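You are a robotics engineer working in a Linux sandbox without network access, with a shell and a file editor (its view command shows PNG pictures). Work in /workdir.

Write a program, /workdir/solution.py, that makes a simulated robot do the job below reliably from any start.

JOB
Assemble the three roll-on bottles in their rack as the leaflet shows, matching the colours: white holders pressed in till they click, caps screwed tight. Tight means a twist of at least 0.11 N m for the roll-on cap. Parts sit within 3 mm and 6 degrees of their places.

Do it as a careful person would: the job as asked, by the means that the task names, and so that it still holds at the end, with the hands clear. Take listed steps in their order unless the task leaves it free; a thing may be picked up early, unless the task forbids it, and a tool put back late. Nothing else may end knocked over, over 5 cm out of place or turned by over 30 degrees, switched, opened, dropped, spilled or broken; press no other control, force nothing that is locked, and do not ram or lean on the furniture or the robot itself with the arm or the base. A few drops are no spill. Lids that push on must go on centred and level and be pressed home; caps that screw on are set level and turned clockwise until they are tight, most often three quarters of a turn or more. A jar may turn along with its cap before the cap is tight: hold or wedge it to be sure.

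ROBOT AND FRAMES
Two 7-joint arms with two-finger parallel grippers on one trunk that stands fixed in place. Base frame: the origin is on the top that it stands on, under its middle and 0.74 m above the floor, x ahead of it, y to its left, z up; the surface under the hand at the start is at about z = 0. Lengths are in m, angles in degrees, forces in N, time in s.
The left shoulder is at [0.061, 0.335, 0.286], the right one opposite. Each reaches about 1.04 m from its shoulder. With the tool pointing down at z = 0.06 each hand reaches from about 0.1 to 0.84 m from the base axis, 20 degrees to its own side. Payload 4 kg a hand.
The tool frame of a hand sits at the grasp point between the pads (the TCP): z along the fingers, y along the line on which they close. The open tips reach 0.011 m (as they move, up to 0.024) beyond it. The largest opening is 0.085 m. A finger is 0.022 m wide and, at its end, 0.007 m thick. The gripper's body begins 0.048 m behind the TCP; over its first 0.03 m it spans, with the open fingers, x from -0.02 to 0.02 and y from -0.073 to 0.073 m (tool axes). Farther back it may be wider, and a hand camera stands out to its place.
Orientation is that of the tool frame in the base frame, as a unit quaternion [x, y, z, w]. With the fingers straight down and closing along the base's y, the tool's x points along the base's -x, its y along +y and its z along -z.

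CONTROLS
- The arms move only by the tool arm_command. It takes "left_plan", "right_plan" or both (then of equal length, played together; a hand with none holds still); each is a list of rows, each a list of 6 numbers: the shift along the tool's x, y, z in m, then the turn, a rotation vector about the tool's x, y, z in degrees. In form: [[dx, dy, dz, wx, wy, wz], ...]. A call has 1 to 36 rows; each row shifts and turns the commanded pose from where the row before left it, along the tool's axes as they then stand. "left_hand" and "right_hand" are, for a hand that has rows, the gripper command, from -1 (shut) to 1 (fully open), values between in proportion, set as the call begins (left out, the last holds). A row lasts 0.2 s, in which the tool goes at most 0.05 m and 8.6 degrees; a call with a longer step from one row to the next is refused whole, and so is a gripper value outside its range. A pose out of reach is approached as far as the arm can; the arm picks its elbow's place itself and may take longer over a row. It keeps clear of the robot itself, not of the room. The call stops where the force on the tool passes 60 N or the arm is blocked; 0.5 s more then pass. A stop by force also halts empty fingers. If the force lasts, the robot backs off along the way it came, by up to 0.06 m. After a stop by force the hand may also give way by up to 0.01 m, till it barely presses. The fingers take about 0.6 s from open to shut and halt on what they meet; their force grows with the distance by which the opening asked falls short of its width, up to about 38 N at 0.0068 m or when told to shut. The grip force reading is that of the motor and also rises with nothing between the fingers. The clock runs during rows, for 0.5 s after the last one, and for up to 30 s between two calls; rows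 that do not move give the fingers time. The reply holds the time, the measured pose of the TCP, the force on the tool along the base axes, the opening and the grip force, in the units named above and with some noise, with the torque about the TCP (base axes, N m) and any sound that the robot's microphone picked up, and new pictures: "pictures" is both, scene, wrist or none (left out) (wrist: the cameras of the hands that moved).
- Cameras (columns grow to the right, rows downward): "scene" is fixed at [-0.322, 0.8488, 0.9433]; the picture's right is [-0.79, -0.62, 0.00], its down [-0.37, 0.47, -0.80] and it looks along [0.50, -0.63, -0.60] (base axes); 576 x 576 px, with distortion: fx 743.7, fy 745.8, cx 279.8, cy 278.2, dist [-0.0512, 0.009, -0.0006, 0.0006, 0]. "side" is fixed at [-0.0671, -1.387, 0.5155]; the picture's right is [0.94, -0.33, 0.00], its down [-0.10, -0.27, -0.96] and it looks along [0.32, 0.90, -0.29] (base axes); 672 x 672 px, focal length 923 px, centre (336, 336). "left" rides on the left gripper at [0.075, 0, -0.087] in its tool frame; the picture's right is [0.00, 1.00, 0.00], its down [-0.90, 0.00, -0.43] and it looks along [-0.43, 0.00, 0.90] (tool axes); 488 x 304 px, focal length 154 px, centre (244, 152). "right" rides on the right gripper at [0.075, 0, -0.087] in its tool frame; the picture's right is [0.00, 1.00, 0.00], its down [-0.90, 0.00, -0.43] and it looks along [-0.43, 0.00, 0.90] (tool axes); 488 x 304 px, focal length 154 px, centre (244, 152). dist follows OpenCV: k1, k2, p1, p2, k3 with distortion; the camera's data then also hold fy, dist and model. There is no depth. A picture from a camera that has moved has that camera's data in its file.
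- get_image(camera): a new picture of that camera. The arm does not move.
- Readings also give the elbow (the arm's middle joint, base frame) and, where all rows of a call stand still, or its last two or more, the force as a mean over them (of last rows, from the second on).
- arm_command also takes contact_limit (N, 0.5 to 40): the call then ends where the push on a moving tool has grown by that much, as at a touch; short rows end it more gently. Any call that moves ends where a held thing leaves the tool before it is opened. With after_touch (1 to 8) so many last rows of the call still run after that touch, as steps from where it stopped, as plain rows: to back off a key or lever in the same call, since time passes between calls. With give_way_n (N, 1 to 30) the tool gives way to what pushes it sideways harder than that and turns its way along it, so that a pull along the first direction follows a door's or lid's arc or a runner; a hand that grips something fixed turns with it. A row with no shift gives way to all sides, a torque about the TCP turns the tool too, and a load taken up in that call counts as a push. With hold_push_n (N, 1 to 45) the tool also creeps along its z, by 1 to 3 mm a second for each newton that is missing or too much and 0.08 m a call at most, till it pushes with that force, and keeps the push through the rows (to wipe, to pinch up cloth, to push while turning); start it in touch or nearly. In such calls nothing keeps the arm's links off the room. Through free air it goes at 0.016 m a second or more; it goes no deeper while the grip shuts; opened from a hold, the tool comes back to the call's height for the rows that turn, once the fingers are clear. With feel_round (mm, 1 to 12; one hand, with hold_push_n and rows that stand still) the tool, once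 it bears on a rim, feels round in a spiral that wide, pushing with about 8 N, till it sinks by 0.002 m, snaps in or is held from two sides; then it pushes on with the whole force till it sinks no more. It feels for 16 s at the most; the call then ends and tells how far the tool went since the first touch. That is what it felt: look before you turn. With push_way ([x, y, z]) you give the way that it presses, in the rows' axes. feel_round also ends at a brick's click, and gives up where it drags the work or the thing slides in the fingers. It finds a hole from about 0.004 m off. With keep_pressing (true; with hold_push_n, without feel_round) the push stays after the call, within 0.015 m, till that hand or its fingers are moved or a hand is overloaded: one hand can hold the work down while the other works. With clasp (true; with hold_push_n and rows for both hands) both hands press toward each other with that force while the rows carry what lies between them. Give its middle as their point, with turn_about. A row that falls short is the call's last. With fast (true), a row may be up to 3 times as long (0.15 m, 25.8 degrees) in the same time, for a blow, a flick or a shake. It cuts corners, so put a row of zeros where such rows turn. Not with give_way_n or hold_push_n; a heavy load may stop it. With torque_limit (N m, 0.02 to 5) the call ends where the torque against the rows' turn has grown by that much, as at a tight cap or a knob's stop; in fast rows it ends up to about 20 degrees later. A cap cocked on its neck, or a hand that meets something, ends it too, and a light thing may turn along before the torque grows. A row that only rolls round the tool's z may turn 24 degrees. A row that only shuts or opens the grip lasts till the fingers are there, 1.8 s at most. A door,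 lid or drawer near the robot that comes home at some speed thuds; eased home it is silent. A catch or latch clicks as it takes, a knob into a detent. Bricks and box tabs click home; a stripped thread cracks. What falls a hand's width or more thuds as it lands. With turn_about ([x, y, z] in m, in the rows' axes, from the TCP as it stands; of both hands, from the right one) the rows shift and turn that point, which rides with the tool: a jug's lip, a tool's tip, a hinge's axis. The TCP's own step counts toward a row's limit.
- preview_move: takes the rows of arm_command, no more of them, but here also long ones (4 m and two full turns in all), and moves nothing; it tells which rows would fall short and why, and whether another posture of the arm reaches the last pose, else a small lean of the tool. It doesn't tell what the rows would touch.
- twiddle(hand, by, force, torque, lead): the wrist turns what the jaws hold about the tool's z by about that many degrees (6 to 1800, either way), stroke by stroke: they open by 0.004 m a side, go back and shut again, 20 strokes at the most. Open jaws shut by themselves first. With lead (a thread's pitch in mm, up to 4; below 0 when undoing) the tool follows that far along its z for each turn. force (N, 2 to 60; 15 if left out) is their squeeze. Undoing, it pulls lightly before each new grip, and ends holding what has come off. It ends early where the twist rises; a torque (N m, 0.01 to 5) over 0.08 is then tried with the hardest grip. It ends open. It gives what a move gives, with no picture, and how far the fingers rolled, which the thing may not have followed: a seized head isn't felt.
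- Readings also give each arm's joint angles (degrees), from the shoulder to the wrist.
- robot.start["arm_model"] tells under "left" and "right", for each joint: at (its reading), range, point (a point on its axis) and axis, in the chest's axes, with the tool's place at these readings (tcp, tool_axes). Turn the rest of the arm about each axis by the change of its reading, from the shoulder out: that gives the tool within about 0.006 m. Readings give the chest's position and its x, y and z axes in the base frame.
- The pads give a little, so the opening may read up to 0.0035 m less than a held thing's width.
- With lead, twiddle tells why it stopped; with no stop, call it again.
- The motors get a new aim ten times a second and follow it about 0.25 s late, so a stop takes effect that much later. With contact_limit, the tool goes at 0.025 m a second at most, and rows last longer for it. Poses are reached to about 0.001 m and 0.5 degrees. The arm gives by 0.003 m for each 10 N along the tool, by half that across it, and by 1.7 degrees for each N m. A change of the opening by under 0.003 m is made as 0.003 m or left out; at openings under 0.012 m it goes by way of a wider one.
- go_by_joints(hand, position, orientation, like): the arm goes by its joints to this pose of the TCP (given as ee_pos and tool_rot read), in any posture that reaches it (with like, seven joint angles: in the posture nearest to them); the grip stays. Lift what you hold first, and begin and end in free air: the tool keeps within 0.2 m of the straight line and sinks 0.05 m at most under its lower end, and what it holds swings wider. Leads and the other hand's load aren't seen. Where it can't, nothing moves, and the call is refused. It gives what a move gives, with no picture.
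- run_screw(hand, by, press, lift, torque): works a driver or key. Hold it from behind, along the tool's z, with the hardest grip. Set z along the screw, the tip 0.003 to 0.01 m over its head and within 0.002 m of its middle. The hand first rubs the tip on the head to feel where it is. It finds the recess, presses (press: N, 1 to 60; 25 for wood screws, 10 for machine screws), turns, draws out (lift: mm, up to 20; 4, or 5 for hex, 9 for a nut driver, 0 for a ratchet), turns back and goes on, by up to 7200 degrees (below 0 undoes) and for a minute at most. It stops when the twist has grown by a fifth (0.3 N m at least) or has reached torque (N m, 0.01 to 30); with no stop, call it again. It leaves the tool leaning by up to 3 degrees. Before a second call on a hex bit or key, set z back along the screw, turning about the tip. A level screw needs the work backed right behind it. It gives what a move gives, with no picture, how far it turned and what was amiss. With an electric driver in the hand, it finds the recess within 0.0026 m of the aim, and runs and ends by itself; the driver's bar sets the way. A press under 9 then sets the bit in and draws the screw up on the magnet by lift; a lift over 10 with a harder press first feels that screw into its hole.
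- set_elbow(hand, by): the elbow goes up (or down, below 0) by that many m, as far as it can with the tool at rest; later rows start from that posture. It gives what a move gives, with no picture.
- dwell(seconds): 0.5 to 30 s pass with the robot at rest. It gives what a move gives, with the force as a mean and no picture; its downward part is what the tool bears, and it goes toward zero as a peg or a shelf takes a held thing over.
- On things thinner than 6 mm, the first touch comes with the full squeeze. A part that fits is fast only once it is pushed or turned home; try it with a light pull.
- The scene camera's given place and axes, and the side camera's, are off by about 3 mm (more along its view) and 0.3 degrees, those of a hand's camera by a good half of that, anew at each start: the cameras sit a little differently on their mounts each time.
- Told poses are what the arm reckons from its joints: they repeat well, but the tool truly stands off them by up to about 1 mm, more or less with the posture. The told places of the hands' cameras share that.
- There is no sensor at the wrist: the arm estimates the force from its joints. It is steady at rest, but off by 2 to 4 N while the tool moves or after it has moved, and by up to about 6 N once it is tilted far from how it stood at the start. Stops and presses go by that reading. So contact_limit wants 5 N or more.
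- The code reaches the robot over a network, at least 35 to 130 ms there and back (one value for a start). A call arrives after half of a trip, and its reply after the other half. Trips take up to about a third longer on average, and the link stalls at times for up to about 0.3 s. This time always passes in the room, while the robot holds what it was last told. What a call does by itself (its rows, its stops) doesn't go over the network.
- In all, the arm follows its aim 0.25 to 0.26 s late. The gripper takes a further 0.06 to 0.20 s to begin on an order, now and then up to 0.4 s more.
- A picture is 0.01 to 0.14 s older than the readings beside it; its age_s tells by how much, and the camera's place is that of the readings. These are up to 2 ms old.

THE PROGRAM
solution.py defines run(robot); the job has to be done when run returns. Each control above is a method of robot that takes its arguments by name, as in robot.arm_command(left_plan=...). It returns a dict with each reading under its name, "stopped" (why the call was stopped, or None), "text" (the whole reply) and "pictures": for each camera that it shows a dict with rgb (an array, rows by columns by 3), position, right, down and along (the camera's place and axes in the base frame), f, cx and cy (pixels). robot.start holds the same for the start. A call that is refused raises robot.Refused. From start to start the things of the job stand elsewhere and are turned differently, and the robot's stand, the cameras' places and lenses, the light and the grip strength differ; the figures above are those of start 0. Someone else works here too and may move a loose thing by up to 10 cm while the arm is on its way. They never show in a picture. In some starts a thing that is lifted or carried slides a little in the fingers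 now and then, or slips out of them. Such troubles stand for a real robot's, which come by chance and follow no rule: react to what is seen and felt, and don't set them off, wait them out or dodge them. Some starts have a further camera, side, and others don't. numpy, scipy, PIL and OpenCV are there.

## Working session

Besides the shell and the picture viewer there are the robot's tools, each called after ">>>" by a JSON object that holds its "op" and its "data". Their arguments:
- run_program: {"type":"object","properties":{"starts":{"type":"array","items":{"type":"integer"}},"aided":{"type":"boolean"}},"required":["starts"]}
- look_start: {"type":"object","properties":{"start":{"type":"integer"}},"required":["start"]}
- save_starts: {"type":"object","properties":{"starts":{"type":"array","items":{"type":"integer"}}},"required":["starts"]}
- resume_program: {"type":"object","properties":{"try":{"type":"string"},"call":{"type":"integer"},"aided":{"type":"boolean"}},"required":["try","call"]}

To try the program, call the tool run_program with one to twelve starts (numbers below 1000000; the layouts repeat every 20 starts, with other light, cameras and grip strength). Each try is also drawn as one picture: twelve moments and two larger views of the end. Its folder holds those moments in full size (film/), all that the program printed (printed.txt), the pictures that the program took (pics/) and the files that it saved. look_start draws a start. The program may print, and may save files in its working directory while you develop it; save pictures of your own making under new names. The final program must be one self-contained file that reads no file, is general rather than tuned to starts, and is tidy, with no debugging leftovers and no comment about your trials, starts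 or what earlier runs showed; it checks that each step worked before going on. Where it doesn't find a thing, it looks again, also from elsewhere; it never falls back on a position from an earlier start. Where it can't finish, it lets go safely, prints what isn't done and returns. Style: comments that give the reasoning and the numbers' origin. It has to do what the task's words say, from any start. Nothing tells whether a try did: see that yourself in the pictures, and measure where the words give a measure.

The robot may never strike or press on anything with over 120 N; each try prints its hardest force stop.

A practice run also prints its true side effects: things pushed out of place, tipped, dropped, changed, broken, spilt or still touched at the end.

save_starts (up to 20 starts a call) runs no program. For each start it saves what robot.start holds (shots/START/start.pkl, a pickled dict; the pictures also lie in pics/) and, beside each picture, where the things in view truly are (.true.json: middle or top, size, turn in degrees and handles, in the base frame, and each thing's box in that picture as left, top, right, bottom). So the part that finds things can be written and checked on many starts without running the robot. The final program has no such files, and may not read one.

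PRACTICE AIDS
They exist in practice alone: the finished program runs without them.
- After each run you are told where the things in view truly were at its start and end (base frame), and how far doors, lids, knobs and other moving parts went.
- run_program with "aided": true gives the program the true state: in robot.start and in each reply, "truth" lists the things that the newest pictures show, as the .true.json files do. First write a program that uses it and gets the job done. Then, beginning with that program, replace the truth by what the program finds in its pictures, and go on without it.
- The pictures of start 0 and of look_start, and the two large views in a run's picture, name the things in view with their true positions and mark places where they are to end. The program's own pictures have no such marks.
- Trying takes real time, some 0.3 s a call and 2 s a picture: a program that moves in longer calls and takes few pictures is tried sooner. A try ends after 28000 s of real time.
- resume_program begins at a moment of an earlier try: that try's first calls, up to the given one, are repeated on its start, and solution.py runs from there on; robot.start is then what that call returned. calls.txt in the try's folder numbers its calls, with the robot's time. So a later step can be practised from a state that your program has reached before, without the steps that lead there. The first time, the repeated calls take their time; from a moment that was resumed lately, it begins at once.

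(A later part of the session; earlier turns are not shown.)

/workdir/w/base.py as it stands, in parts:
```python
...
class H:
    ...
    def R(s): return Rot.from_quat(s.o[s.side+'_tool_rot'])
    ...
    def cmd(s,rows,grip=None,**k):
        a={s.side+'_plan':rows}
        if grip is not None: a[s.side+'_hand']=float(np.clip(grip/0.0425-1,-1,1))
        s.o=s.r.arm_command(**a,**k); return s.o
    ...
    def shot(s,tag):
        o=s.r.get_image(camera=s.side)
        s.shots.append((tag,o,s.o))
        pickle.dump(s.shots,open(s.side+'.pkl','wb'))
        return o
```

```bash
cd /workdir; cat > w/sheet.py <<'E'
import sys,pickle,numpy as np,cv2
from PIL import Image
def sheet(ims,out,cols=2,scale=2,labels=None):
    ims=[cv2.resize(i,None,fx=scale,fy=scale,interpolation=cv2.INTER_CUBIC) for i in ims]
    h=max(i.shape[0] for i in ims); w=max(i.shape[1] for i in ims)
    ims=[np.pad(i,((0,h-i.shape[0]),(0,w-i.shape[1]),(0,0))) for i in ims]
    if labels:
        for i,l in zip(ims,labels): cv2.putText(i,str(l),(4,18),0,0.6,(255,0,0),2)
    while len(ims)%cols: ims.append(np.zeros_like(ims[0]))
    Image.fromarray(np.vstack([np.hstack(ims[i:i+cols]) for i in range(0,len(ims),cols)])).save(out)
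E
cd w; python3 -c "
from sheet import *
L=pickle.load(open('../runs/002_start0/left.pkl','rb'))
print({k:v for k,v in L[0][1]['pictures']['left'].items() if k!='rgb'})
s=[x for x in L if x[0] in('b1','b2','h1','h2','r1','r2','r4','closed')]
sheet([x[1]['pictures']['left']['rgb'][:230,44:444] for x in s],'z.png',2,2.2,[x[0] for x in s])
"
```

```text
{'position': array([0.3784, 0.2587, 0.287 ]), 'right': array([-2.244e-01,  9.745e-01, -8.000e-04]), 'down': array([0.8787, 0.2027, 0.4323]), 'along': array([ 0.4215,  0.0963, -0.9017]), 'f': 154.0, 'cx': 244.0, 'cy': 152.0, 'age_s': 0.015}
```

View /workdir/w/z.png

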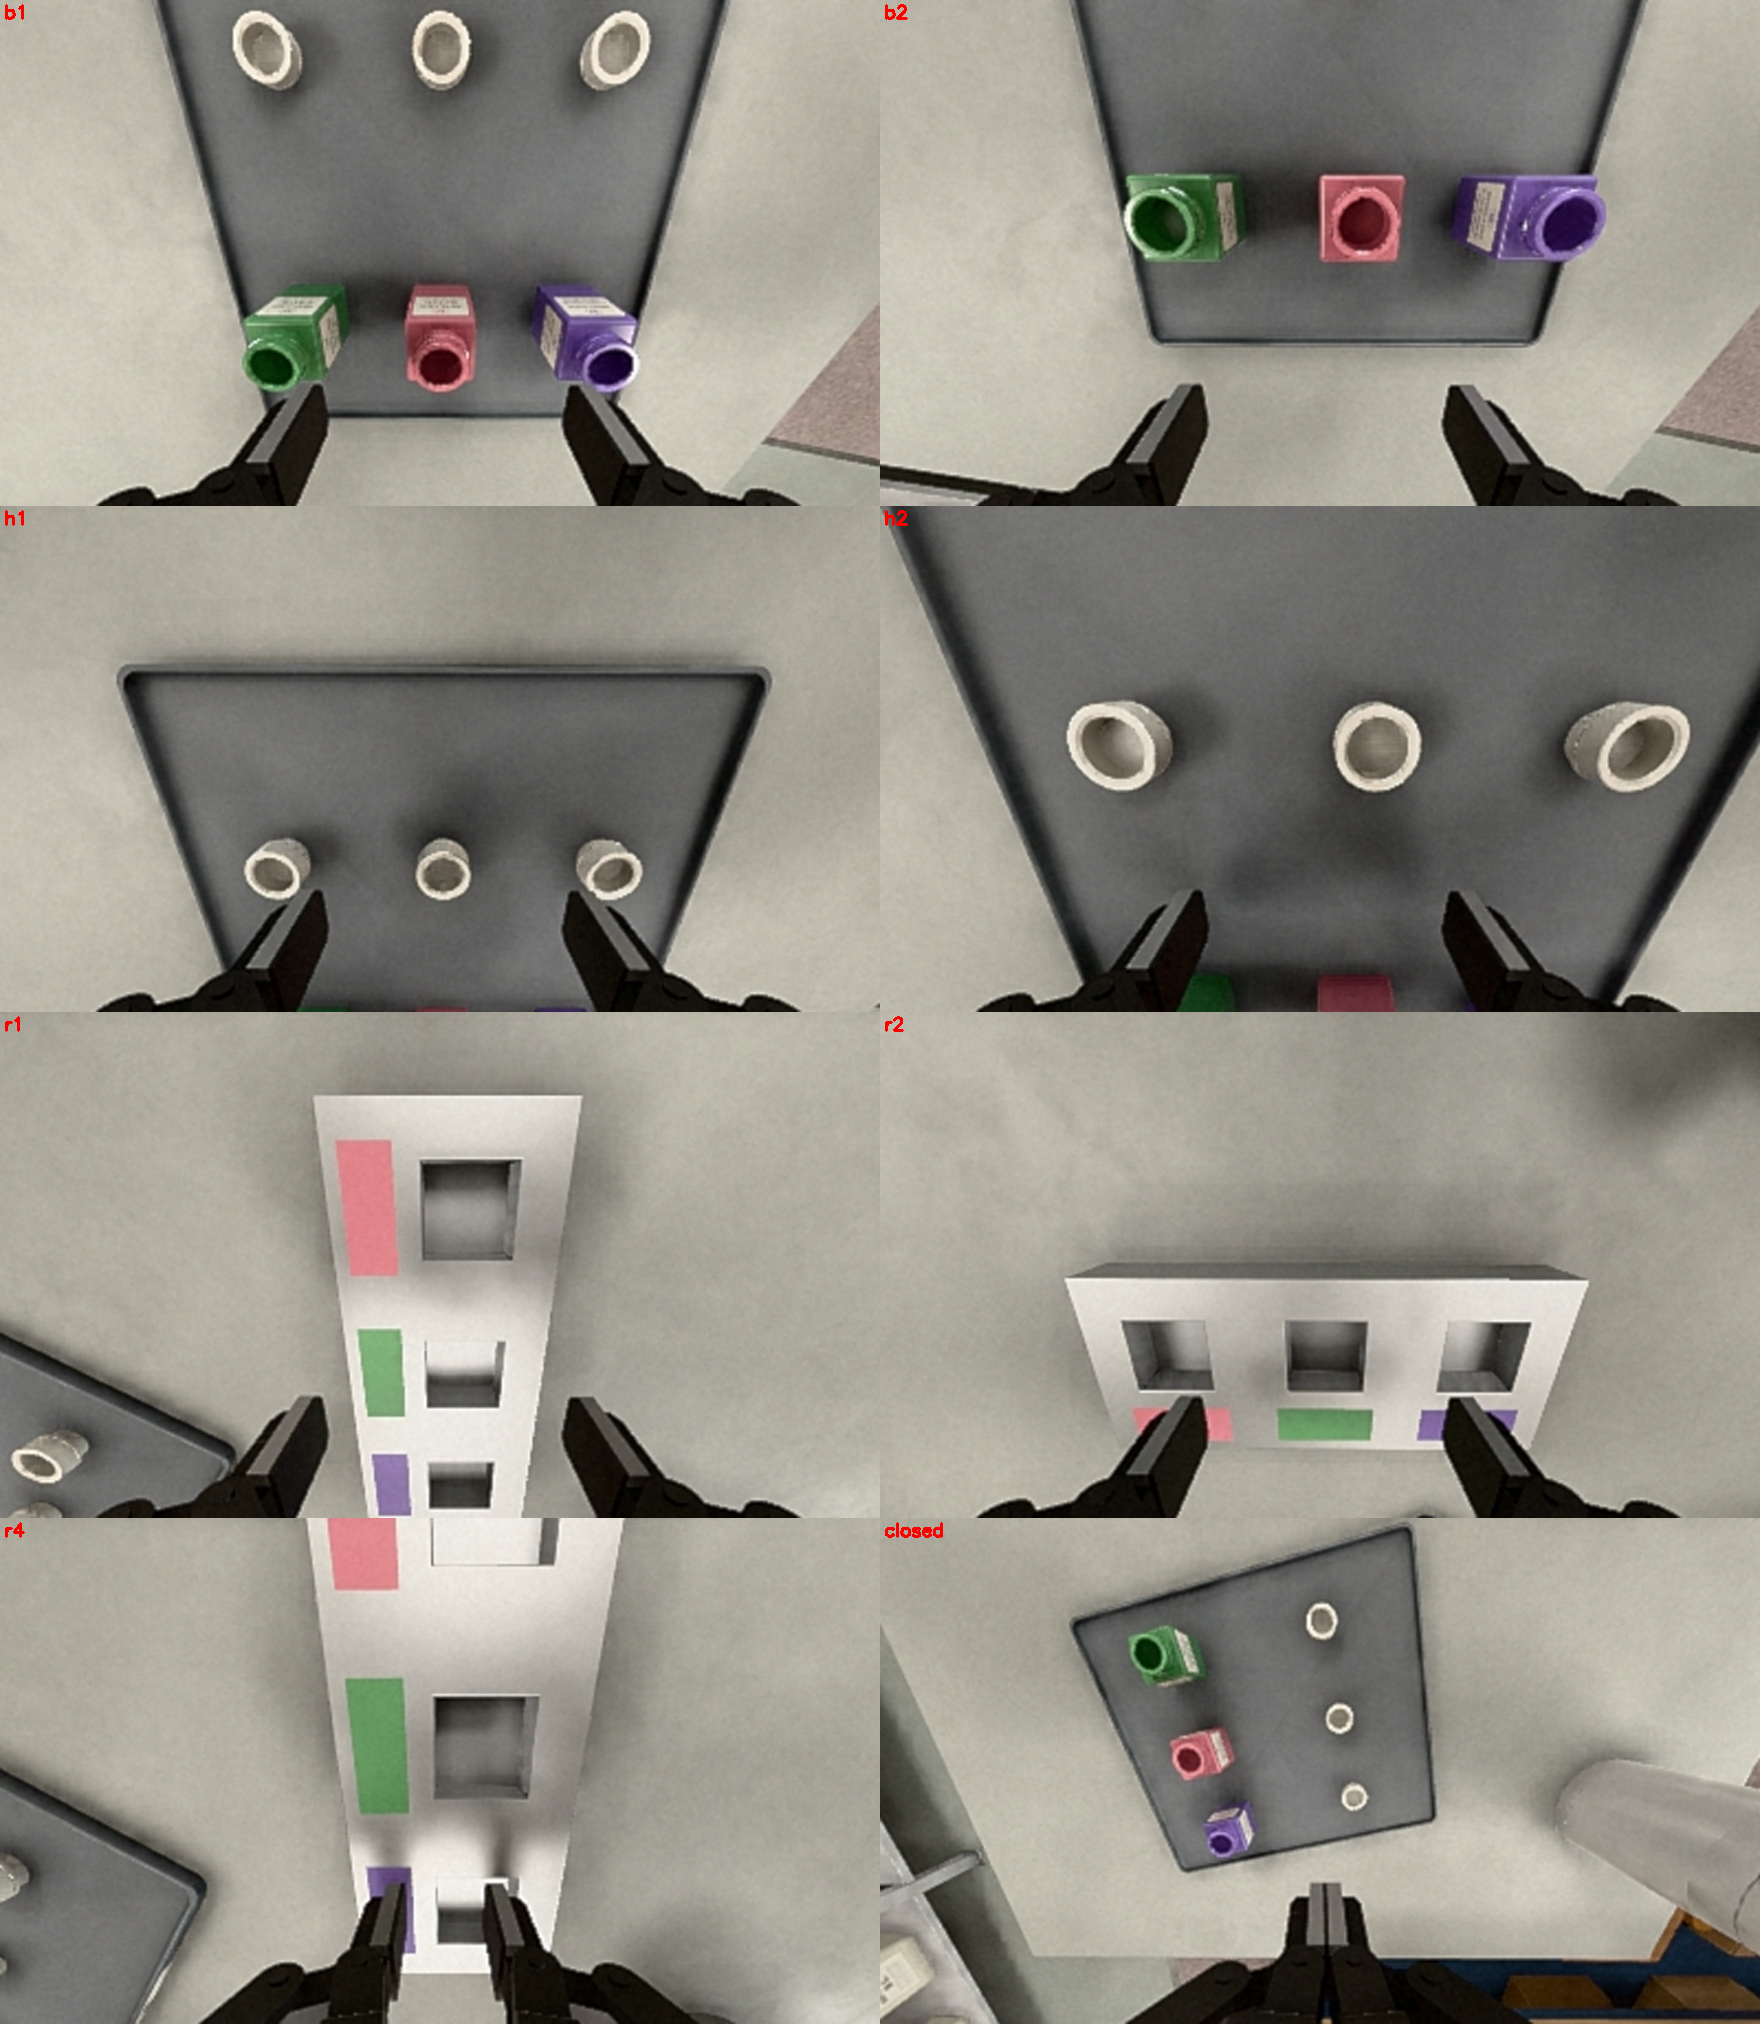

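```bash
cd /workdir/w; python3 -c "
from sheet import *
L=pickle.load(open('../runs/002_start0/right.pkl','rb'))
s=[x for x in L if x[0] in('c1','a0','a1','a2')]
ims=[x[1]['pictures']['right']['rgb'][:230,44:444] for x in s]
sheet(ims,'z.png',2,1.8,[x[0] for x in s])
a=pickle.load(open('../shots/7/start.pkl','rb'))['pictures']['scene']['rgb'][350:530,120:350]
b=pickle.load(open('../shots/4/start.pkl','rb'))['pictures']['side']['rgb'][400:580,280:510]
sheet([a,b],'z2.png',2,3.6)
"
```

```text
(no output)
```

View /workdir/w/z.png

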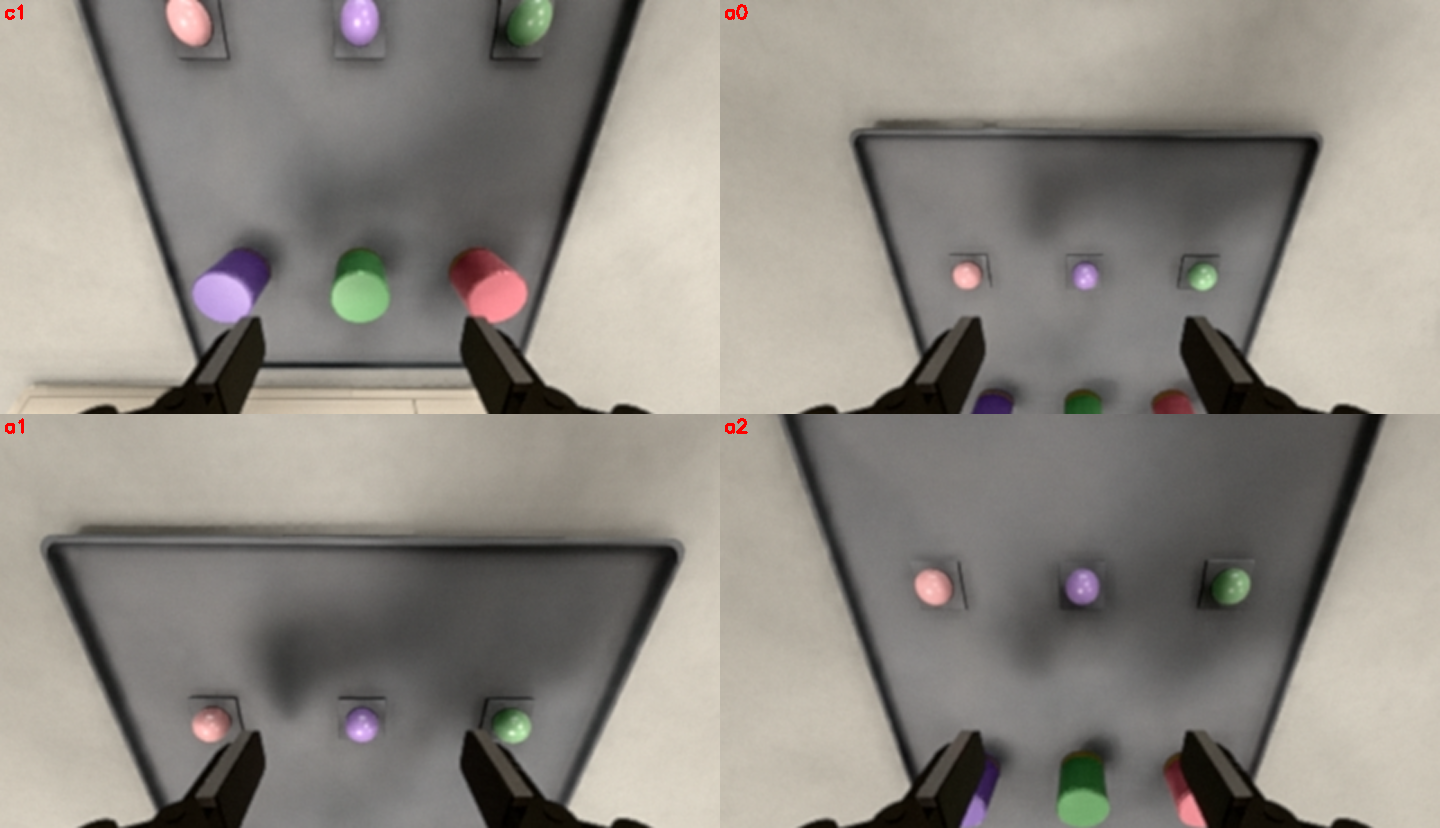

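View /workdir/w/z2.png

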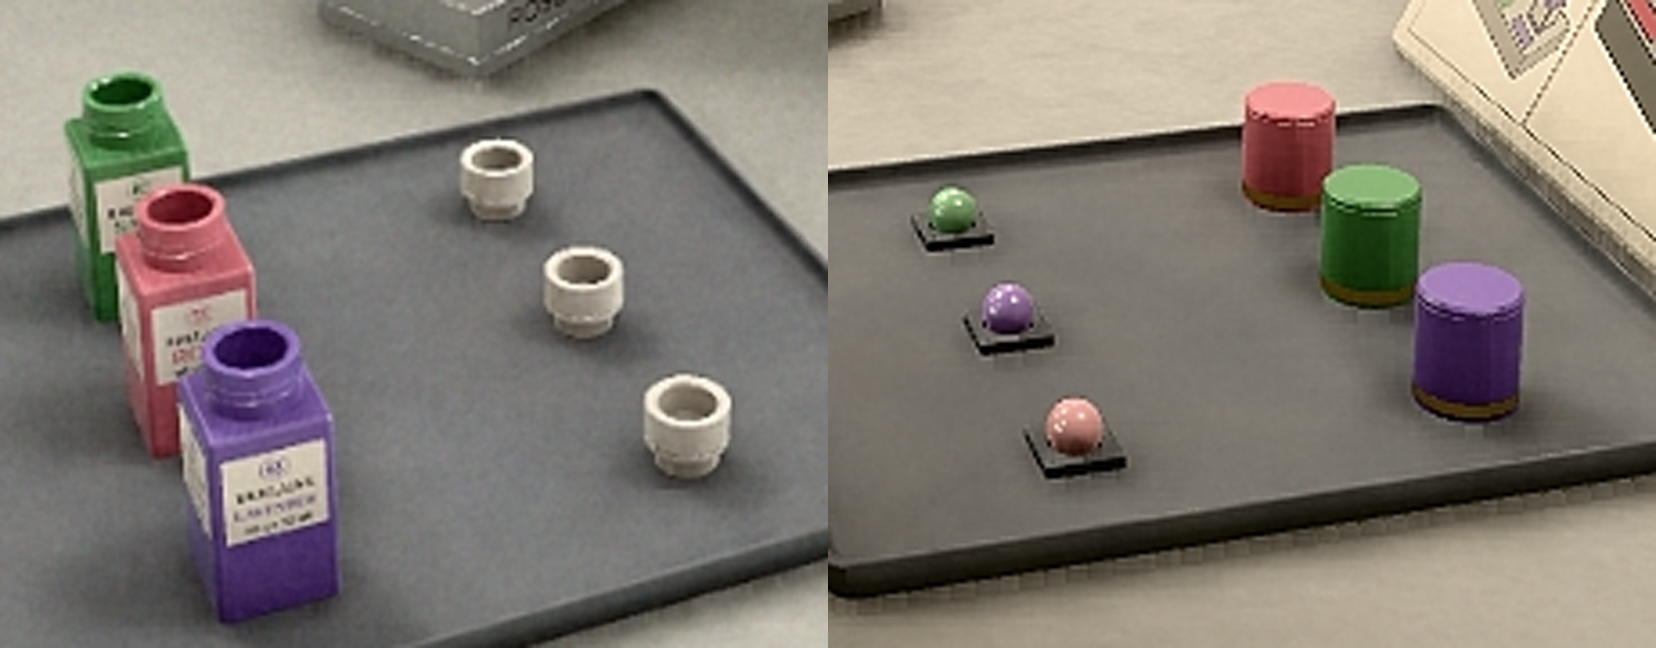

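```bash
cd /workdir/w; cat > meas.py <<'E'
import pickle, numpy as np, cv2
from scipy.spatial.transform import Rotation as Rot
from scipy.optimize import least_squares
from scipy.ndimage import map_coordinates
from sheet import sheet
for s in range(6):
    d=pickle.load(open(f'../shots/{s}/start.pkl','rb'))
    for h in('left','right'):
        c=d['pictures'][h]; R=Rot.from_quat(d[h+'_tool_rot'])
        print(s,h,np.round(R.inv().apply(c['position']-np.array(d[h+'_ee_pos'])),4),np.round(R.inv().apply(c['along']),4),np.round(R.inv().apply(c['right']),4), d[h+'_joint angles'])
L=pickle.load(open('../runs/002_start0/left.pkl','rb'))
def proj(c,X,cal=np.zeros(6)):
    M=np.array([c['right'],c['down'],c['along']])
    Y=(X-c['position'])@M.T
    Y=Rot.from_rotvec(cal[3:]).apply(Y-cal[:3])
    return np.stack([c['f']*Y[:,0]/Y[:,2]+c['cx']-.5,c['f']*Y[:,1]/Y[:,2]+c['cy']-.5],1)
def rect(c,pose,z,cal=np.zeros(6),res=0.00025,ex=0.11,ey=0.05):
    xs=np.arange(-ex,ex,res); ys=np.arange(ey,-ey,-res)
    X,Y=np.meshgrid(xs,ys); a=np.radians(pose[2])
    P=np.stack([pose[0]+X*np.cos(a)-Y*np.sin(a),pose[1]+X*np.sin(a)+Y*np.cos(a),np.full_like(X,z)],-1)
    uv=proj(c,P.reshape(-1,3),cal).reshape(*X.shape,2).astype(np.float32)
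    return cv2.remap(c['rgb'],uv[...,0],uv[...,1],cv2.INTER_CUBIC)
if __name__=='__main__':
    ims=[rect(x[1]['pictures']['left'],(0.258,-0.022,140),0.03) for x in L if x[0] in('r1','r2','r3','r4')]
    for im in ims:
        for k in range(0,880,40): im[::4,k]=(0,0,255)
        for k in range(0,400,40): im[k,::4]=(0,0,255)
    sheet(ims,'z.png',2,1)
E
python3 meas.py
```

```text
0 left [ 0.0746  0.0009 -0.0869] [-4.310e-01 -5.000e-04  9.024e-01] [-1.5e-03  1.0e+00 -1.0e-04] [12.2, 34.3, -27.9, 64.8, 15.4, 84.4, 142.7]
0 right [ 0.0756 -0.0007 -0.0875] [-4.301e-01  4.000e-04  9.028e-01] [-6.e-04  1.e+00 -6.e-04] [118.1, -30.6, 72.3, 100.0, 29.0, 90.0, 131.6]
1 left [ 0.0753  0.0009 -0.0869] [-4.311e-01 -3.000e-04  9.023e-01] [-6.e-04  1.e+00  0.e+00] [6.0, 17.5, -29.0, 79.4, 8.4, 85.2, 145.4]
1 right [ 0.0749 -0.0003 -0.0877] [-4.306e-01  4.000e-04  9.026e-01] [-0.0015  1.     -0.0012] [-36.2, 19.8, -74.4, 89.4, 19.2, 85.3, 141.1]
2 left [ 0.0744 -0.0004 -0.0871] [-4.304e-01 -8.000e-04  9.026e-01] [-6.e-04  1.e+00  6.e-04] [11.2, 17.5, -22.5, 80.0, 6.6, 83.8, 146.5]
2 right [ 0.0755  0.0006 -0.0875] [-4.313e-01 -4.000e-04  9.023e-01] [2.e-04 1.e+00 5.e-04] [-47.7, 35.3, -87.8, 89.6, 35.3, 89.0, 139.8]
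3 left [ 0.0745  0.0008 -0.0869] [-4.311e-01 -3.000e-04  9.023e-01] [4.e-04 1.e+00 6.e-04] [21.4, 11.5, -20.4, 86.9, 3.8, 82.3, 137.9]
3 right [ 0.076  -0.0004 -0.0874] [-0.4305 -0.0012  0.9027] [3.0e-04 1.0e+00 1.4e-03] [-22.7, 32.7, -62.1, 83.3, 28.9, 81.1, 140.0]
4 left [ 0.0757 -0.0006 -0.0872] [-4.310e-01  3.000e-04  9.023e-01] [-3.e-04  1.e+00 -5.e-04] [-8.2, 15.2, -39.3, 89.3, 9.6, 79.0, 148.0]
4 right [ 0.0746  0.0003 -0.0872] [-4.302e-01  1.000e-04  9.027e-01] [5.e-04 1.e+00 1.e-04] [-16.7, 19.4, -52.6, 93.1, 15.9, 75.3, 141.6]
5 left [ 0.0748  0.0006 -0.0869] [-0.4294  0.      0.9032] [6.e-04 1.e+00 3.e-04] [-35.4, 23.9, -64.4, 80.9, 21.4, 88.3, 152.3]
5 right [ 0.0755 -0.0005 -0.0875] [-0.4293  0.0014  0.9032] [ 0.001  1.    -0.001] [42.3, 16.2, -1.0, 78.6, 0.2, 85.1, 136.8]
```

View /workdir/w/z.png

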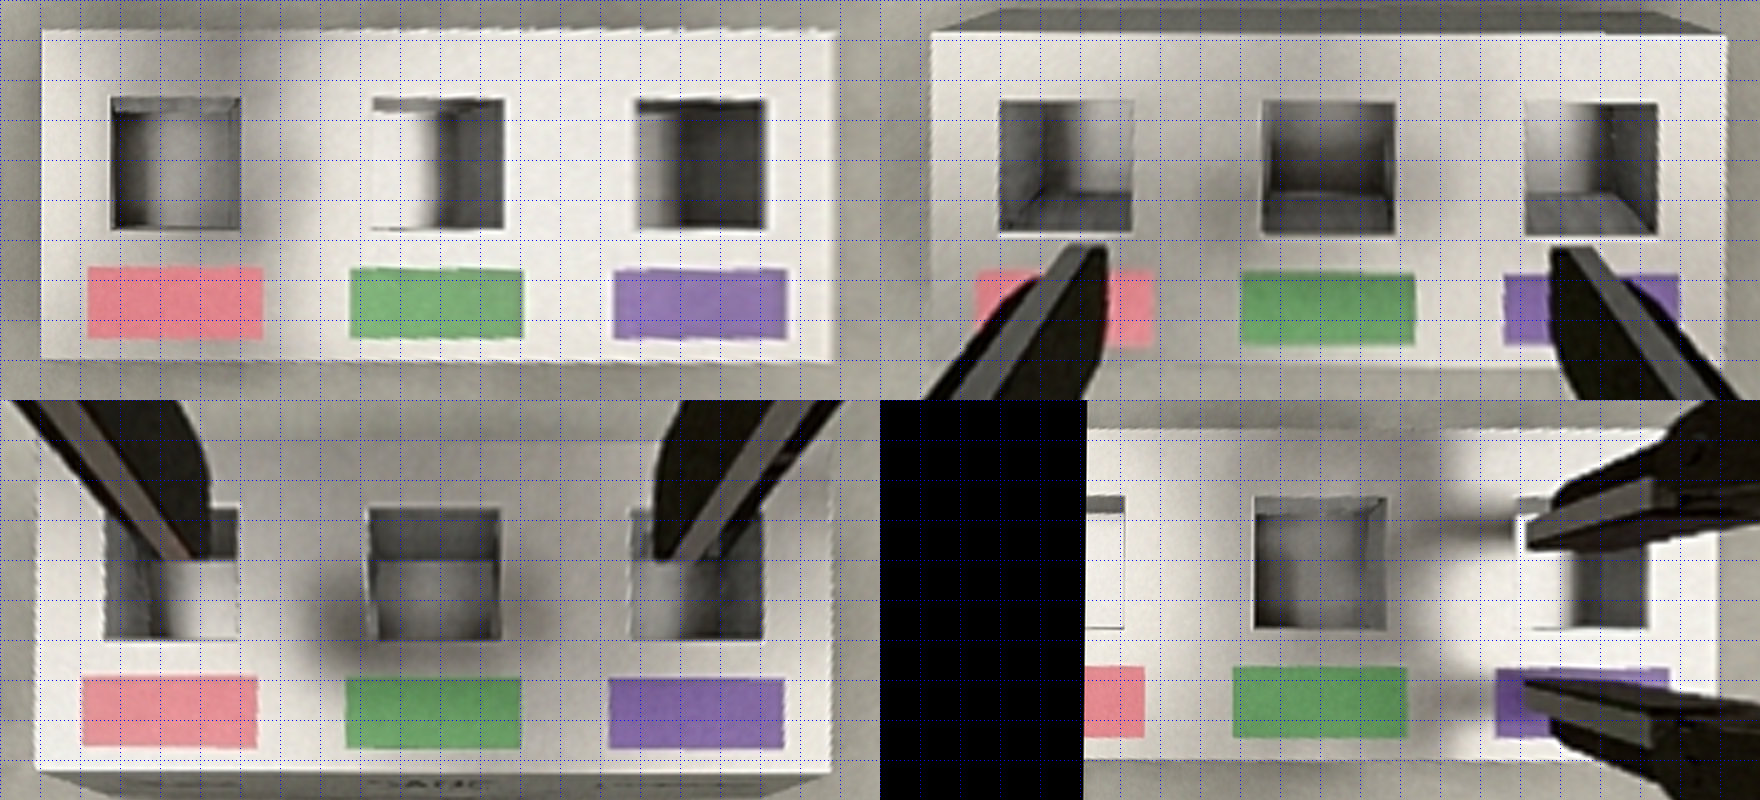

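```bash
mkdir -p /workdir/w/src; cd /workdir/w; cat > vis0.py <<'E'
import numpy as np, cv2, pickle
from scipy.spatial.transform import Rotation as Rot
from scipy.optimize import least_squares
from scipy.ndimage import map_coordinates
HUES={'pink':352,'green':122,'violet':262}
class View:
    def __init__(s,pic):
        rgb=pic['rgb'].astype(np.float32); s.raw=pic['rgb']
        lit=rgb[(rgb.min(2)>45)&(rgb.max(2)<245)]
        s.rgb=rgb/np.median(lit/lit.mean(1,keepdims=True),axis=0)
        s.pos=np.array(pic['position']); s.M=Rot.from_matrix(np.array([pic['right'],pic['down'],pic['along']])).as_matrix()
        s.f=pic['f']; s.c=np.array([pic['cx'],pic['cy']])-.5
        r,g,b=np.moveaxis(s.rgb,2,0); s.ch=(r-(g+b)/2)+1j*(g-b)*0.866
    def sig(s,c):
        if c=='white': return s.rgb.min(2)
        if c=='dark': return 255-s.rgb.mean(2)
        return (s.ch*np.exp(-1j*np.radians(HUES[c]))).real
    def proj(s,X,cal):
        Y=Rot.from_rotvec(cal[3:]).apply((X-s.pos)@s.M.T-cal[:3])
        return s.f*Y[:,:2]/Y[:,2:]+s.c
def edges(sig,uv,n,reach,ratio=0.4,minstep=10):
    t=np.arange(-reach-2,reach+2.01,0.25)
    P=uv[:,None]+t[None,:,None]*n[:,None]
    S=map_coordinates(sig,[P[...,1],P[...,0]],order=1,mode='constant',cval=np.nan)
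    ins=S[:,:-16]; out=S[:,16:]; g=S[:,4:-12]-S[:,12:-4]; tt=t[8:-8]
    sc=np.where((out<ratio*ins)&(ins-out>minstep),g,0)*np.exp(-(tt/reach)**2/2); sc=np.nan_to_num(sc)
    k=sc.argmax(1); i=np.arange(len(k)); ok=(sc[i,k]>0)&(k>0)&(k<len(tt)-1)
    W=S[i[:,None],k[:,None]+np.arange(1,16)]
    d=np.clip(W[:,:-1]-W[:,1:],0,None)**2
    off=tt[k]+(d*(np.arange(14)-6.5)*0.25).sum(1)/(d.sum(1)+1e-9)
    return uv+off[:,None]*n,ok&np.isfinite(off)
def ring(r,z,n=48):
    a=np.arange(n)*2*np.pi/n; return np.c_[r*np.cos(a),r*np.sin(a),np.full(n,z)]
def rect(cx,cy,w,h,z): return np.array([[cx+a*w/2,cy+b*h/2,z] for a,b in((-1,-1),(1,-1),(1,1),(-1,1))])
def outline(view,pieces,cal,hide=True):
    """returns list of (piece, i, j, frac), normals"""
    uvs=[view.proj(p,cal) for p in pieces]; hulls=[cv2.convexHull(u.astype(np.float32),returnPoints=False)[:,0] for u in uvs]
    out=[];N=[]
    for k,(u,h) in enumerate(zip(uvs,hulls)):
        a=u[h]; b=u[np.roll(h,-1)]; L=np.linalg.norm(b-a,axis=1); cum=np.r_[0,np.cumsum(L)]
        if cum[-1]>3000: continue
        for s in np.arange(0.5,cum[-1],1.0):
            e=np.searchsorted(cum,s)-1; fr=(s-cum[e])/L[e]; p=a[e]+fr*(b[e]-a[e])
            if len(h)==4 and min(s-cum[e],cum[e+1]-s)<2.5: continue
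            d=(b[e]-a[e])/L[e]; n=np.array([d[1],-d[0]])
            if hide and any(cv2.pointPolygonTest(uvs[m][hulls[m]].astype(np.float32),tuple(map(float,p+1.5*n)),False)>0 for m in range(len(pieces)) if m!=k): continue
            out.append((k,h[e],h[(e+1)%len(h)],fr)); N.append(n)
    return out,np.array(N)
def pts(pieces,o):
    off=np.r_[0,np.cumsum([len(p) for p in pieces])]; A=np.vstack(pieces); o=np.array(o); k=o[:,0].astype(int)
    return A[off[k]+o[:,1].astype(int)]*(1-o[:,3:])+A[off[k]+o[:,2].astype(int)]*o[:,3:]
def place(P,x,y,yaw,z=0): return Rot.from_euler('z',yaw,degrees=True).apply(P)+[x,y,z]
def bundle(views,model,x0,sig,iters=(5,3,2,2),draw=None):
    """model(x)-> cal, [(signal,ratio,pieces)]"""
    x=np.array(x0,float); sig=np.array(sig,float)
    for reach in iters:
        cal,feats=model(x); obs=[]
        for v in views:
            for fi,(c,ratio,pieces) in enumerate(feats):
                if min(((p-v.pos)@v.M[2]).min() for p in pieces)<0.02: continue
                o,n=outline(v,pieces,cal)
                if not o: continue
                uv=v.proj(pts(pieces,o),cal); q,ok=edges(v.sig(c),uv,n,reach,ratio)
                ok&=(q[:,1]<170)|(abs(q[:,0]-244)<45)&(q[:,1]<220)
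                if ok.sum(): obs.append((v,fi,np.array(o)[ok],n[ok],q[ok]))
        def res(d):
            cal,feats=model(x0+d*sig)
            return np.concatenate([((v.proj(pts(feats[fi][2],o),cal)-q)*n).sum(1)/0.3 for v,fi,o,n,q in obs]+[d])
        r=least_squares(res,(x-x0)/sig,loss='cauchy',max_nfev=15); x=x0+r.x*sig
    e=r.fun[:-len(x)]*0.3; print('n',len(e),'mad px',np.median(abs(e))*1.48)
    if draw:
        from sheet import sheet
        ims=[]; cal,feats=model(x)
        for v in views:
            im=cv2.resize(v.raw,None,fx=5,fy=5,interpolation=cv2.INTER_CUBIC); allp=[]
            for vv,fi,o,n,q in obs:
                if vv is v:
                    for p in v.proj(pts(feats[fi][2],o),cal): cv2.circle(im,tuple(np.int32(p*5+2.5)),1,(255,255,0),-1); allp.append(p*5)
            allp=np.array(allp); lo=np.maximum(allp.min(0)-30,0).astype(int); hi=(allp.max(0)+30).astype(int)
            ims.append(im[lo[1]:hi[1],lo[0]:hi[0]])
        sheet(ims,draw,1,1)
    return x
E
cat > meas2.py <<'E'
from vis0 import *
np.set_printoptions(precision=3,suppress=True,linewidth=200)
L={t:View(o['pictures']['left']) for t,o,_ in pickle.load(open('../runs/002_start0/left.pkl','rb'))}
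def rackm(x):
    return x[:6],[(c,0.4,[place(rect(x[10]*k,x[13],x[11],x[12],0),x[6],x[7],x[8],x[9])]) for k,c in zip((-1,0,1),HUES)]
V=[L[k] for k in('r0','r1','r2','r3','r4')]
x=bundle(V,rackm,[0]*6+[0.258,-0.022,140,0.03,0.066,0.044,0.018,-0.026],[.002]*3+[.004]*3+[.003,.003,2,.002,.001,.001,.001,1e-6])
print('cal',x[:3]*1000,np.degrees(x[3:6]),'pose',x[6:8]*1000,x[8],x[9:]*1000); cal=x[:6]; rk=x[6:10]
def pk(x): return cal,[('dark',0.85,[place(rect(x[0]*k+x[4],x[1],x[2],x[3],0),*rk[:3],rk[3])]) for k in(-1,0,1)]
x=bundle(V,pk,[.066,.008,.033,.033,0],[.002]*5,(2,1.5,1.5)); print('pocket',x*1000)
def body(x): return cal,[('white',0.95,[place(rect(x[0],x[1],x[2],x[3],0),*rk[:3],rk[3])])]
x=bundle(V,body,[0,0,.2,.084],[.002]*4,(2,1.5,1.5)); print('rack',x*1000)
def rsq(w,z,c): return np.array([[a*(w/2-c*(k==0)),b*(w/2-c*(k==1)),z] for a in(-1,1) for b in(-1,1) for k in(0,1)])
def bot(x):
    w,zs,rn,zt,rm=x[9:14]; F=[]
    for i,c in enumerate(('green','pink','violet')):
        P=[np.vstack([rsq(w,0.005,.0008),rsq(w,zs,.0008)]),np.vstack([ring(rn,zs),ring(rn,zt)])]
        F.append((c,0.4,[place(p,*x[3*i:3*i+3]) for p in P]))
        F.append(('dark',0.85,[place(ring(rm,zt),*x[3*i:3*i+3])]))
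    return cal,F
x=bundle([L[k] for k in('b0','b1','b2')],bot,[.468,.205,-77,.451,.275,-77,.435,.345,-77,.032,.06,.0125,.074,.009],[.002,.002,2]*3+[.002]*5,(3,2,2),'z.png'); print('bottle',x*1000)
def hol(x):
    ro,zt,zc,rs,ri=x[6:]; F=[]
    for i in range(3):
        P=[np.vstack([ring(ro,zt),ring(ro,zc)]),np.vstack([ring(rs,0.005),ring(rs,zc)])]
        F.append(('white',0.8,[place(p,*x[2*i:2*i+2],0) for p in P]))
        F.append(('dark',0.8,[place(ring(ri,zt),*x[2*i:2*i+2],0)]))
    return cal,F
x=bundle([L[k] for k in('b1','h1','h2')],hol,[.318,.318,.334,.248,.351,.178,.0115,.025,.013,.009,.0085],[.002]*11,(3,2,2),'z2.png'); print('holder',x*1000)
E
time python3 meas2.py
```

```text
n 1268 mad px 0.1603015123290791
cal [-1.919 -0.131 -0.612] [0.171 0.005 0.435] pose [259.081 -20.516] 140.2073173211649 [ 29.854  66.26   44.02   17.898 -26.   ]
n 1271 mad px 0.3031528691242964
pocket [65.965  9.058 33.451 33.555 -0.024]
n 1994 mad px 0.37591741808208146
rack [ -0.002   1.167 200.103  83.635]
n 1724 mad px 0.3590233661785494
bottle [   467.804    205.53  -77149.002    451.333    275.737 -76215.663    434.567    345.468 -76610.956     31.746     59.256     12.548     73.729      9.129]
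n 1615 mad px 0.44919592401900343
holder [317.828 318.566 334.467 248.481 351.102 178.008  11.67   24.051  12.612   8.359   8.375]
real	0m3.216s
user	0m4.529s
sys	0m0.157s
```

View /workdir/w/z.png

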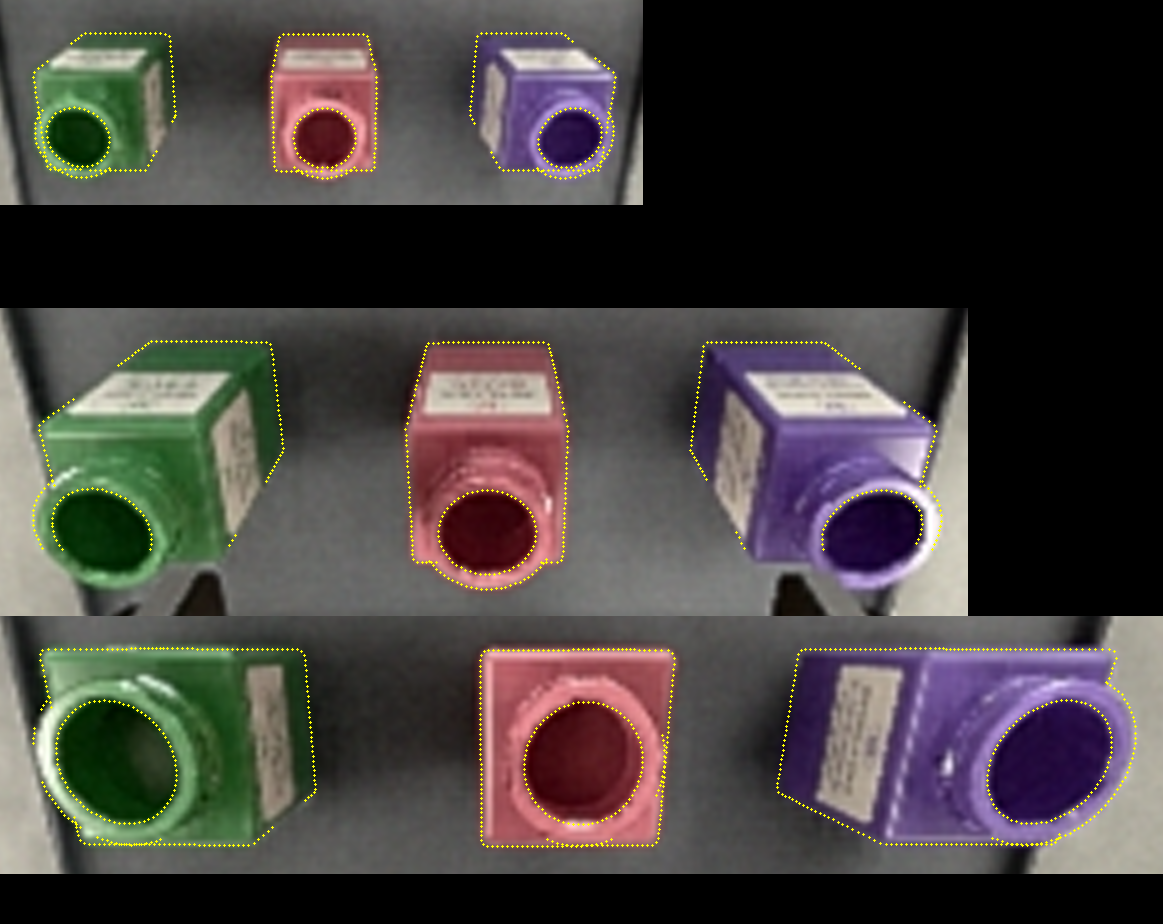

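```bash
cd /workdir; cat w/base.py > solution.py; cat >> solution.py <<'E'
def tool(h,l):
    h,l=np.radians([h,l]); x=np.array([np.cos(l)*np.cos(h),np.cos(l)*np.sin(h),-np.sin(l)]); y=np.array([np.sin(h),-np.cos(h),0])
    return Rot.from_matrix(np.c_[x,y,np.cross(x,y)])
def mv(a,p,R,still=0,p0=None,R0=None,tag=''):
    p0=a.p if p0 is None else p0; R0=a.R if R0 is None else R0; p=np.array(p)
    d=(R0.inv()*R).as_rotvec(degrees=True); n=max(1,int(np.ceil(np.linalg.norm(p-p0)/.04)),int(np.ceil(np.linalg.norm(d)/8)))
    rows=[]
    for k in range(n):
        Rk=R0*Rot.from_rotvec(d*k/n,degrees=True); rows.append([float(v) for v in np.r_[Rk.inv().apply((p-p0)/n),d/n]])
    a.cmd(rows+[[0]*6]*still); rep(a,p,R,tag)
def rep(a,p,R,tag=''):
    print(tag,a.side,np.round(p,3),'err',np.round((a.p-p)*1000,1),np.round((a.R*R.inv()).as_rotvec(degrees=True),2),'q',a.q,'F',a.o[a.side+'_force'],a.o['t'],a.o['stopped'])
def run(robot):
    L=H(robot,'left'); A=H(robot,'right')
    for a,s in((A,-1),(L,1)):
        R=tool(0,0)
        try:
            a.o=robot.go_by_joints(hand=a.side,position=[0.34,0.33*s,0.36],orientation=[float(v) for v in R.as_quat()],like=[0,0,0,100,0,80,0])
            print(a.o['text'][:200]); rep(a,[0.34,0.33*s,0.36],R,'joints')
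        except robot.Refused as e: print('refused',e)
    A.o=L.o
    R=tool(0,0); p=[0.34,-0.33,0.15]
    mv(A,p,R,tag='down')
    A.cmd([[0]*6]); rep(A,p,R,'zero')
    A.o=robot.dwell(seconds=1); rep(A,p,R,'dwell')
    mv(A,p,R,tag='fix'); mv(A,p,R,tag='fix'); mv(A,p,R,tag='fix')
    for dx in(.0003,.0006,.0009,.0012,.0009,.0006):
        mv(A,[0.34+dx,-.33,.15],R,tag='small')
    R=tool(0,15); mv(A,[0.24,-.33,.12],R,tag='lean'); mv(A,[0.24,-.33,.04],R,2,tag='lean'); A.shot('lean')
    print(robot.preview_move(right_plan=[[0,0,0.025,0,0,0]])['text'])
    mv(A,[0.24,-.33,.16],R)
    for h in(70,0,140,70,-20,70):
        R=tool(h,0); p=[0.22,0.0,0.14]; mv(A,p,R,tag='rack%d'%h); A.cmd([[0]*6]*2); rep(A,p,R,'  zero'); mv(A,p,R,tag='  fix'); A.shot('r%d'%h)
    A.o=robot.set_elbow(hand='right',by=0.1); rep(A,p,R,'elbow'); print(A.o['text'][:100])
    for i in range(2):
        mv(A,[0.36,-.35,.15],tool(0,0),tag='back'); mv(A,p,R,tag='forth')
    mv(A,[0.25,0.0,.12],tool(160,0),tag='mast');A.shot('mast')
    mv(A,[0.25,-0.15,.10],tool(130,0),tag='mast');A.shot('mast')
    mv(A,[0.15,-0.12,.16],tool(130,0),tag='mast');A.shot('mast')
    mv(A,[0.36,-.35,.25],tool(0,0),tag='back')
E
```

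```text
(no output)
```

>>> {"op": "run_program", "data": {"starts": [0]}}

```text
start 0: the program ran to its end; ended at 84 s after 55 calls; force stops 0; side effects: none; picture: runs/003_start0/film.png
truly, at the start (base frame, m): capping rack middle [0.258, -0.022, 0.015], turned 140.0 degrees; roll-on bottle middle [0.451, 0.275, 0.04], turned -77.0 degrees; roller ball middle [0.3, -0.457, 0.013], turned -90.0 degrees; roll-on bottle middle [0.468, 0.205, 0.04], turned -77.0 degrees; roller ball middle [0.3, -0.313, 0.013], turned -90.0 degrees; roll-on bottle middle [0.435, 0.345, 0.04], turned -77.0 degrees; roller ball middle [0.3, -0.385, 0.013], turned -90.0 degrees; ball holder middle [0.318, 0.318, 0.015], turned -77.0 degrees; roll-on cap middle [0.42, -0.313, 0.023], turned -90.0 degrees; ball holder middle [0.334, 0.248, 0.015], turned -77.0 degrees; roll-on cap middle [0.42, -0.385, 0.023], turned -90.0 degrees; ball holder middle [0.351, 0.178, 0.015], turned -77.0 degrees; roll-on cap middle [0.42, -0.457, 0.023], turned -90.0 degrees; second roll-on tray middle [0.36, -0.385, 0.006], turned -90.0 degrees; first roll-on tray middle [0.393, 0.261, 0.006], turned -77.0 degrees; roll-on leaflet middle [0.621, -0.444, 0.133], turned -91.0 degrees
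truly, at the end (base frame, m): capping rack middle [0.258, -0.022, 0.015], turned 140.0 degrees; roll-on bottle middle [0.451, 0.275, 0.04], turned -77.0 degrees; roller ball middle [0.3, -0.457, 0.013], turned -90.0 degrees; roll-on bottle middle [0.468, 0.205, 0.04], turned -77.0 degrees; roller ball middle [0.3, -0.313, 0.013], turned -90.0 degrees; roll-on bottle middle [0.435, 0.345, 0.04], turned -77.0 degrees; roller ball middle [0.3, -0.385, 0.013], turned -90.0 degrees; ball holder middle [0.318, 0.318, 0.015], turned -77.0 degrees; roll-on cap middle [0.42, -0.313, 0.023], turned -90.0 degrees; ball holder middle [0.334, 0.248, 0.015], turned -77.0 degrees; roll-on cap middle [0.42, -0.385, 0.023], turned -90.0 degrees; ball holder middle [0.351, 0.178, 0.015], turned -77.0 degrees; roll-on cap middle [0.42, -0.457, 0.023], turned -90.0 degrees; second roll-on tray middle [0.36, -0.385, 0.006], turned -90.0 degrees; roll-on leaflet middle [0.621, -0.444, 0.133], turned -91.0 degrees; first roll-on tray middle [0.393, 0.261, 0.006], turned -77.0 degrees
24.0, -27.4, 114.6, 14.7, 45.0, -8.8] F [-1.1, -1.2, 1.5] 49.6 None
  fix right [0.22 0.   0.14] err [-0.1 -0.  -0.2] [0.25 0.04 0.05] q [43.1, 23.7, -27.3, 115.1, 14.9, 44.4, -9.1] F [-1.2, 0.3, 1.5] 50.3 None
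rack-20 right [0.22 0.   0.14] err [ 0.  -0.6 -0.1] [ 0.21 -0.15 -0.62] q [61.2, 21.1, -3.5, 115.8, 2.0, 43.0, -86.6] F [-1.7, 0.7, -0.8] 53.4 None
  zero right [0.22 0.   0.14] err [ 0.2 -0.6 -0.1] [ 0.21 -0.15 -0.39] q [61.2, 21.1, -3.6, 115.8, 2.1, 43.0, -86.4] F [-1.6, 0.6, -0.8] 54.3 None
  fix right [0.22 0.   0.14] err [-0.3 -0.1 -0.1] [-0.32  0.17  0.08] q [60.9, 21.4, -3.9, 115.3, 1.9, 43.7, -85.8] F [-1.7, -1.0, 0.4] 55.1 None
rack70 right [0.22 0.   0.14] err [-0.6 -0.1  0.2] [-0.06 -0.32  0.05] q [43.0, 23.9, -28.2, 115.0, 16.3, 44.7, -10.8] F [-0.9, -0.2, 0.6] 58.1 None
  zero right [0.22 0.   0.14] err [-0.6 -0.2  0.1] [-0.06 -0.32 -0.2 ] q [43.0, 23.9, -28.1, 115.0, 16.2, 44.7, -10.9] F [-0.9, -0.2, 0.6] 59.1 None
  fix right [0.22 0.   0.14] err [0.2 0.5 0.2] [ 0.32 -0.06  0.21] q [42.3, 23.9, -28.5, 115.1, 15.9, 44.4, -9.8] F [-2.3, -0.9, 1.1] 59.8 None
elbow right [0.22 0.   0.14] err [0.1 0.5 0. ] [ 0.32 -0.06  0.3 ] q [52.5, 21.9, -14.7, 115.4, 7.8, 43.3, -1.6] F [-1.8, 0.5, 1.1] 61.2 None
t: 61.2
left_ee_pos: [0.3397, 0.3299, 0.3597]
left_tool_rot: [1.0, -0.001, 0.001, -0.001]
left_force
back right [ 0.36 -0.35  0.15] err [-0.9 -1.3  1. ] [-0.23  0.23 -0.34] q [6.5, 12.7, 12.5, 126.1, -3.8, 41.9, 8.2] F [-1.2, 0.1, 0.2] 63.9 None
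forth right [0.22 0.   0.14] err [-1.3  0.8  0.2] [-0.07  0.09  0.05] q [52.7, 22.1, -14.8, 115.1, 7.9, 43.8, -2.3] F [-0.7, -0.3, 0.7] 66.6 None
back right [ 0.36 -0.35  0.15] err [1.2 0.9 0.7] [ 0.11 -0.23  0.  ] q [6.3, 12.7, 12.2, 126.2, -4.3, 41.3, 8.8] F [-2.3, 0.0, 1.3] 69.9 None
forth right [0.22 0.   0.14] err [-0.1 -1.9 -0.9] [-0.13  0.19 -0.11] q [51.9, 22.2, -15.3, 115.4, 8.0, 43.7, -2.1] F [-0.9, -1.0, 0.8] 73.2 None
mast right [0.25 0.   0.12] err [-1.2  0.1  0.6] [ 0.07 -0.25  0.66] q [32.5, 30.2, -38.4, 113.9, 26.7, 44.6, 74.1] F [-2.0, 0.0, 0.6] 76.1 None
mast right [ 0.25 -0.15  0.1 ] err [-0.9 -0.7  0. ] [-0.01  0.26 -0.57] q [17.5, 19.6, -31.5, 135.7, 20.8, 29.1, 63.6] F [-0.4, 0.7, 1.0] 77.7 None
mast right [ 0.15 -0.12  0.16] err [-0.4  0.   0.1] [-0.09 -0.46  0.46] q [25.7, 5.4, -43.7, 134.9, 6.3, 41.3, 56.3] F [-1.2, 0.1, 0.6] 79.2 None
back right [ 0.36 -0.35  0.25] err [-0.2  0.7 -1.5] [ 0.    0.46 -0.11] q [-10.9, 3.7, -7.4, 114.3, 0.5, 62.5, 3.1] F [-1.2, 0.5, 0.4] 83.9 None
```

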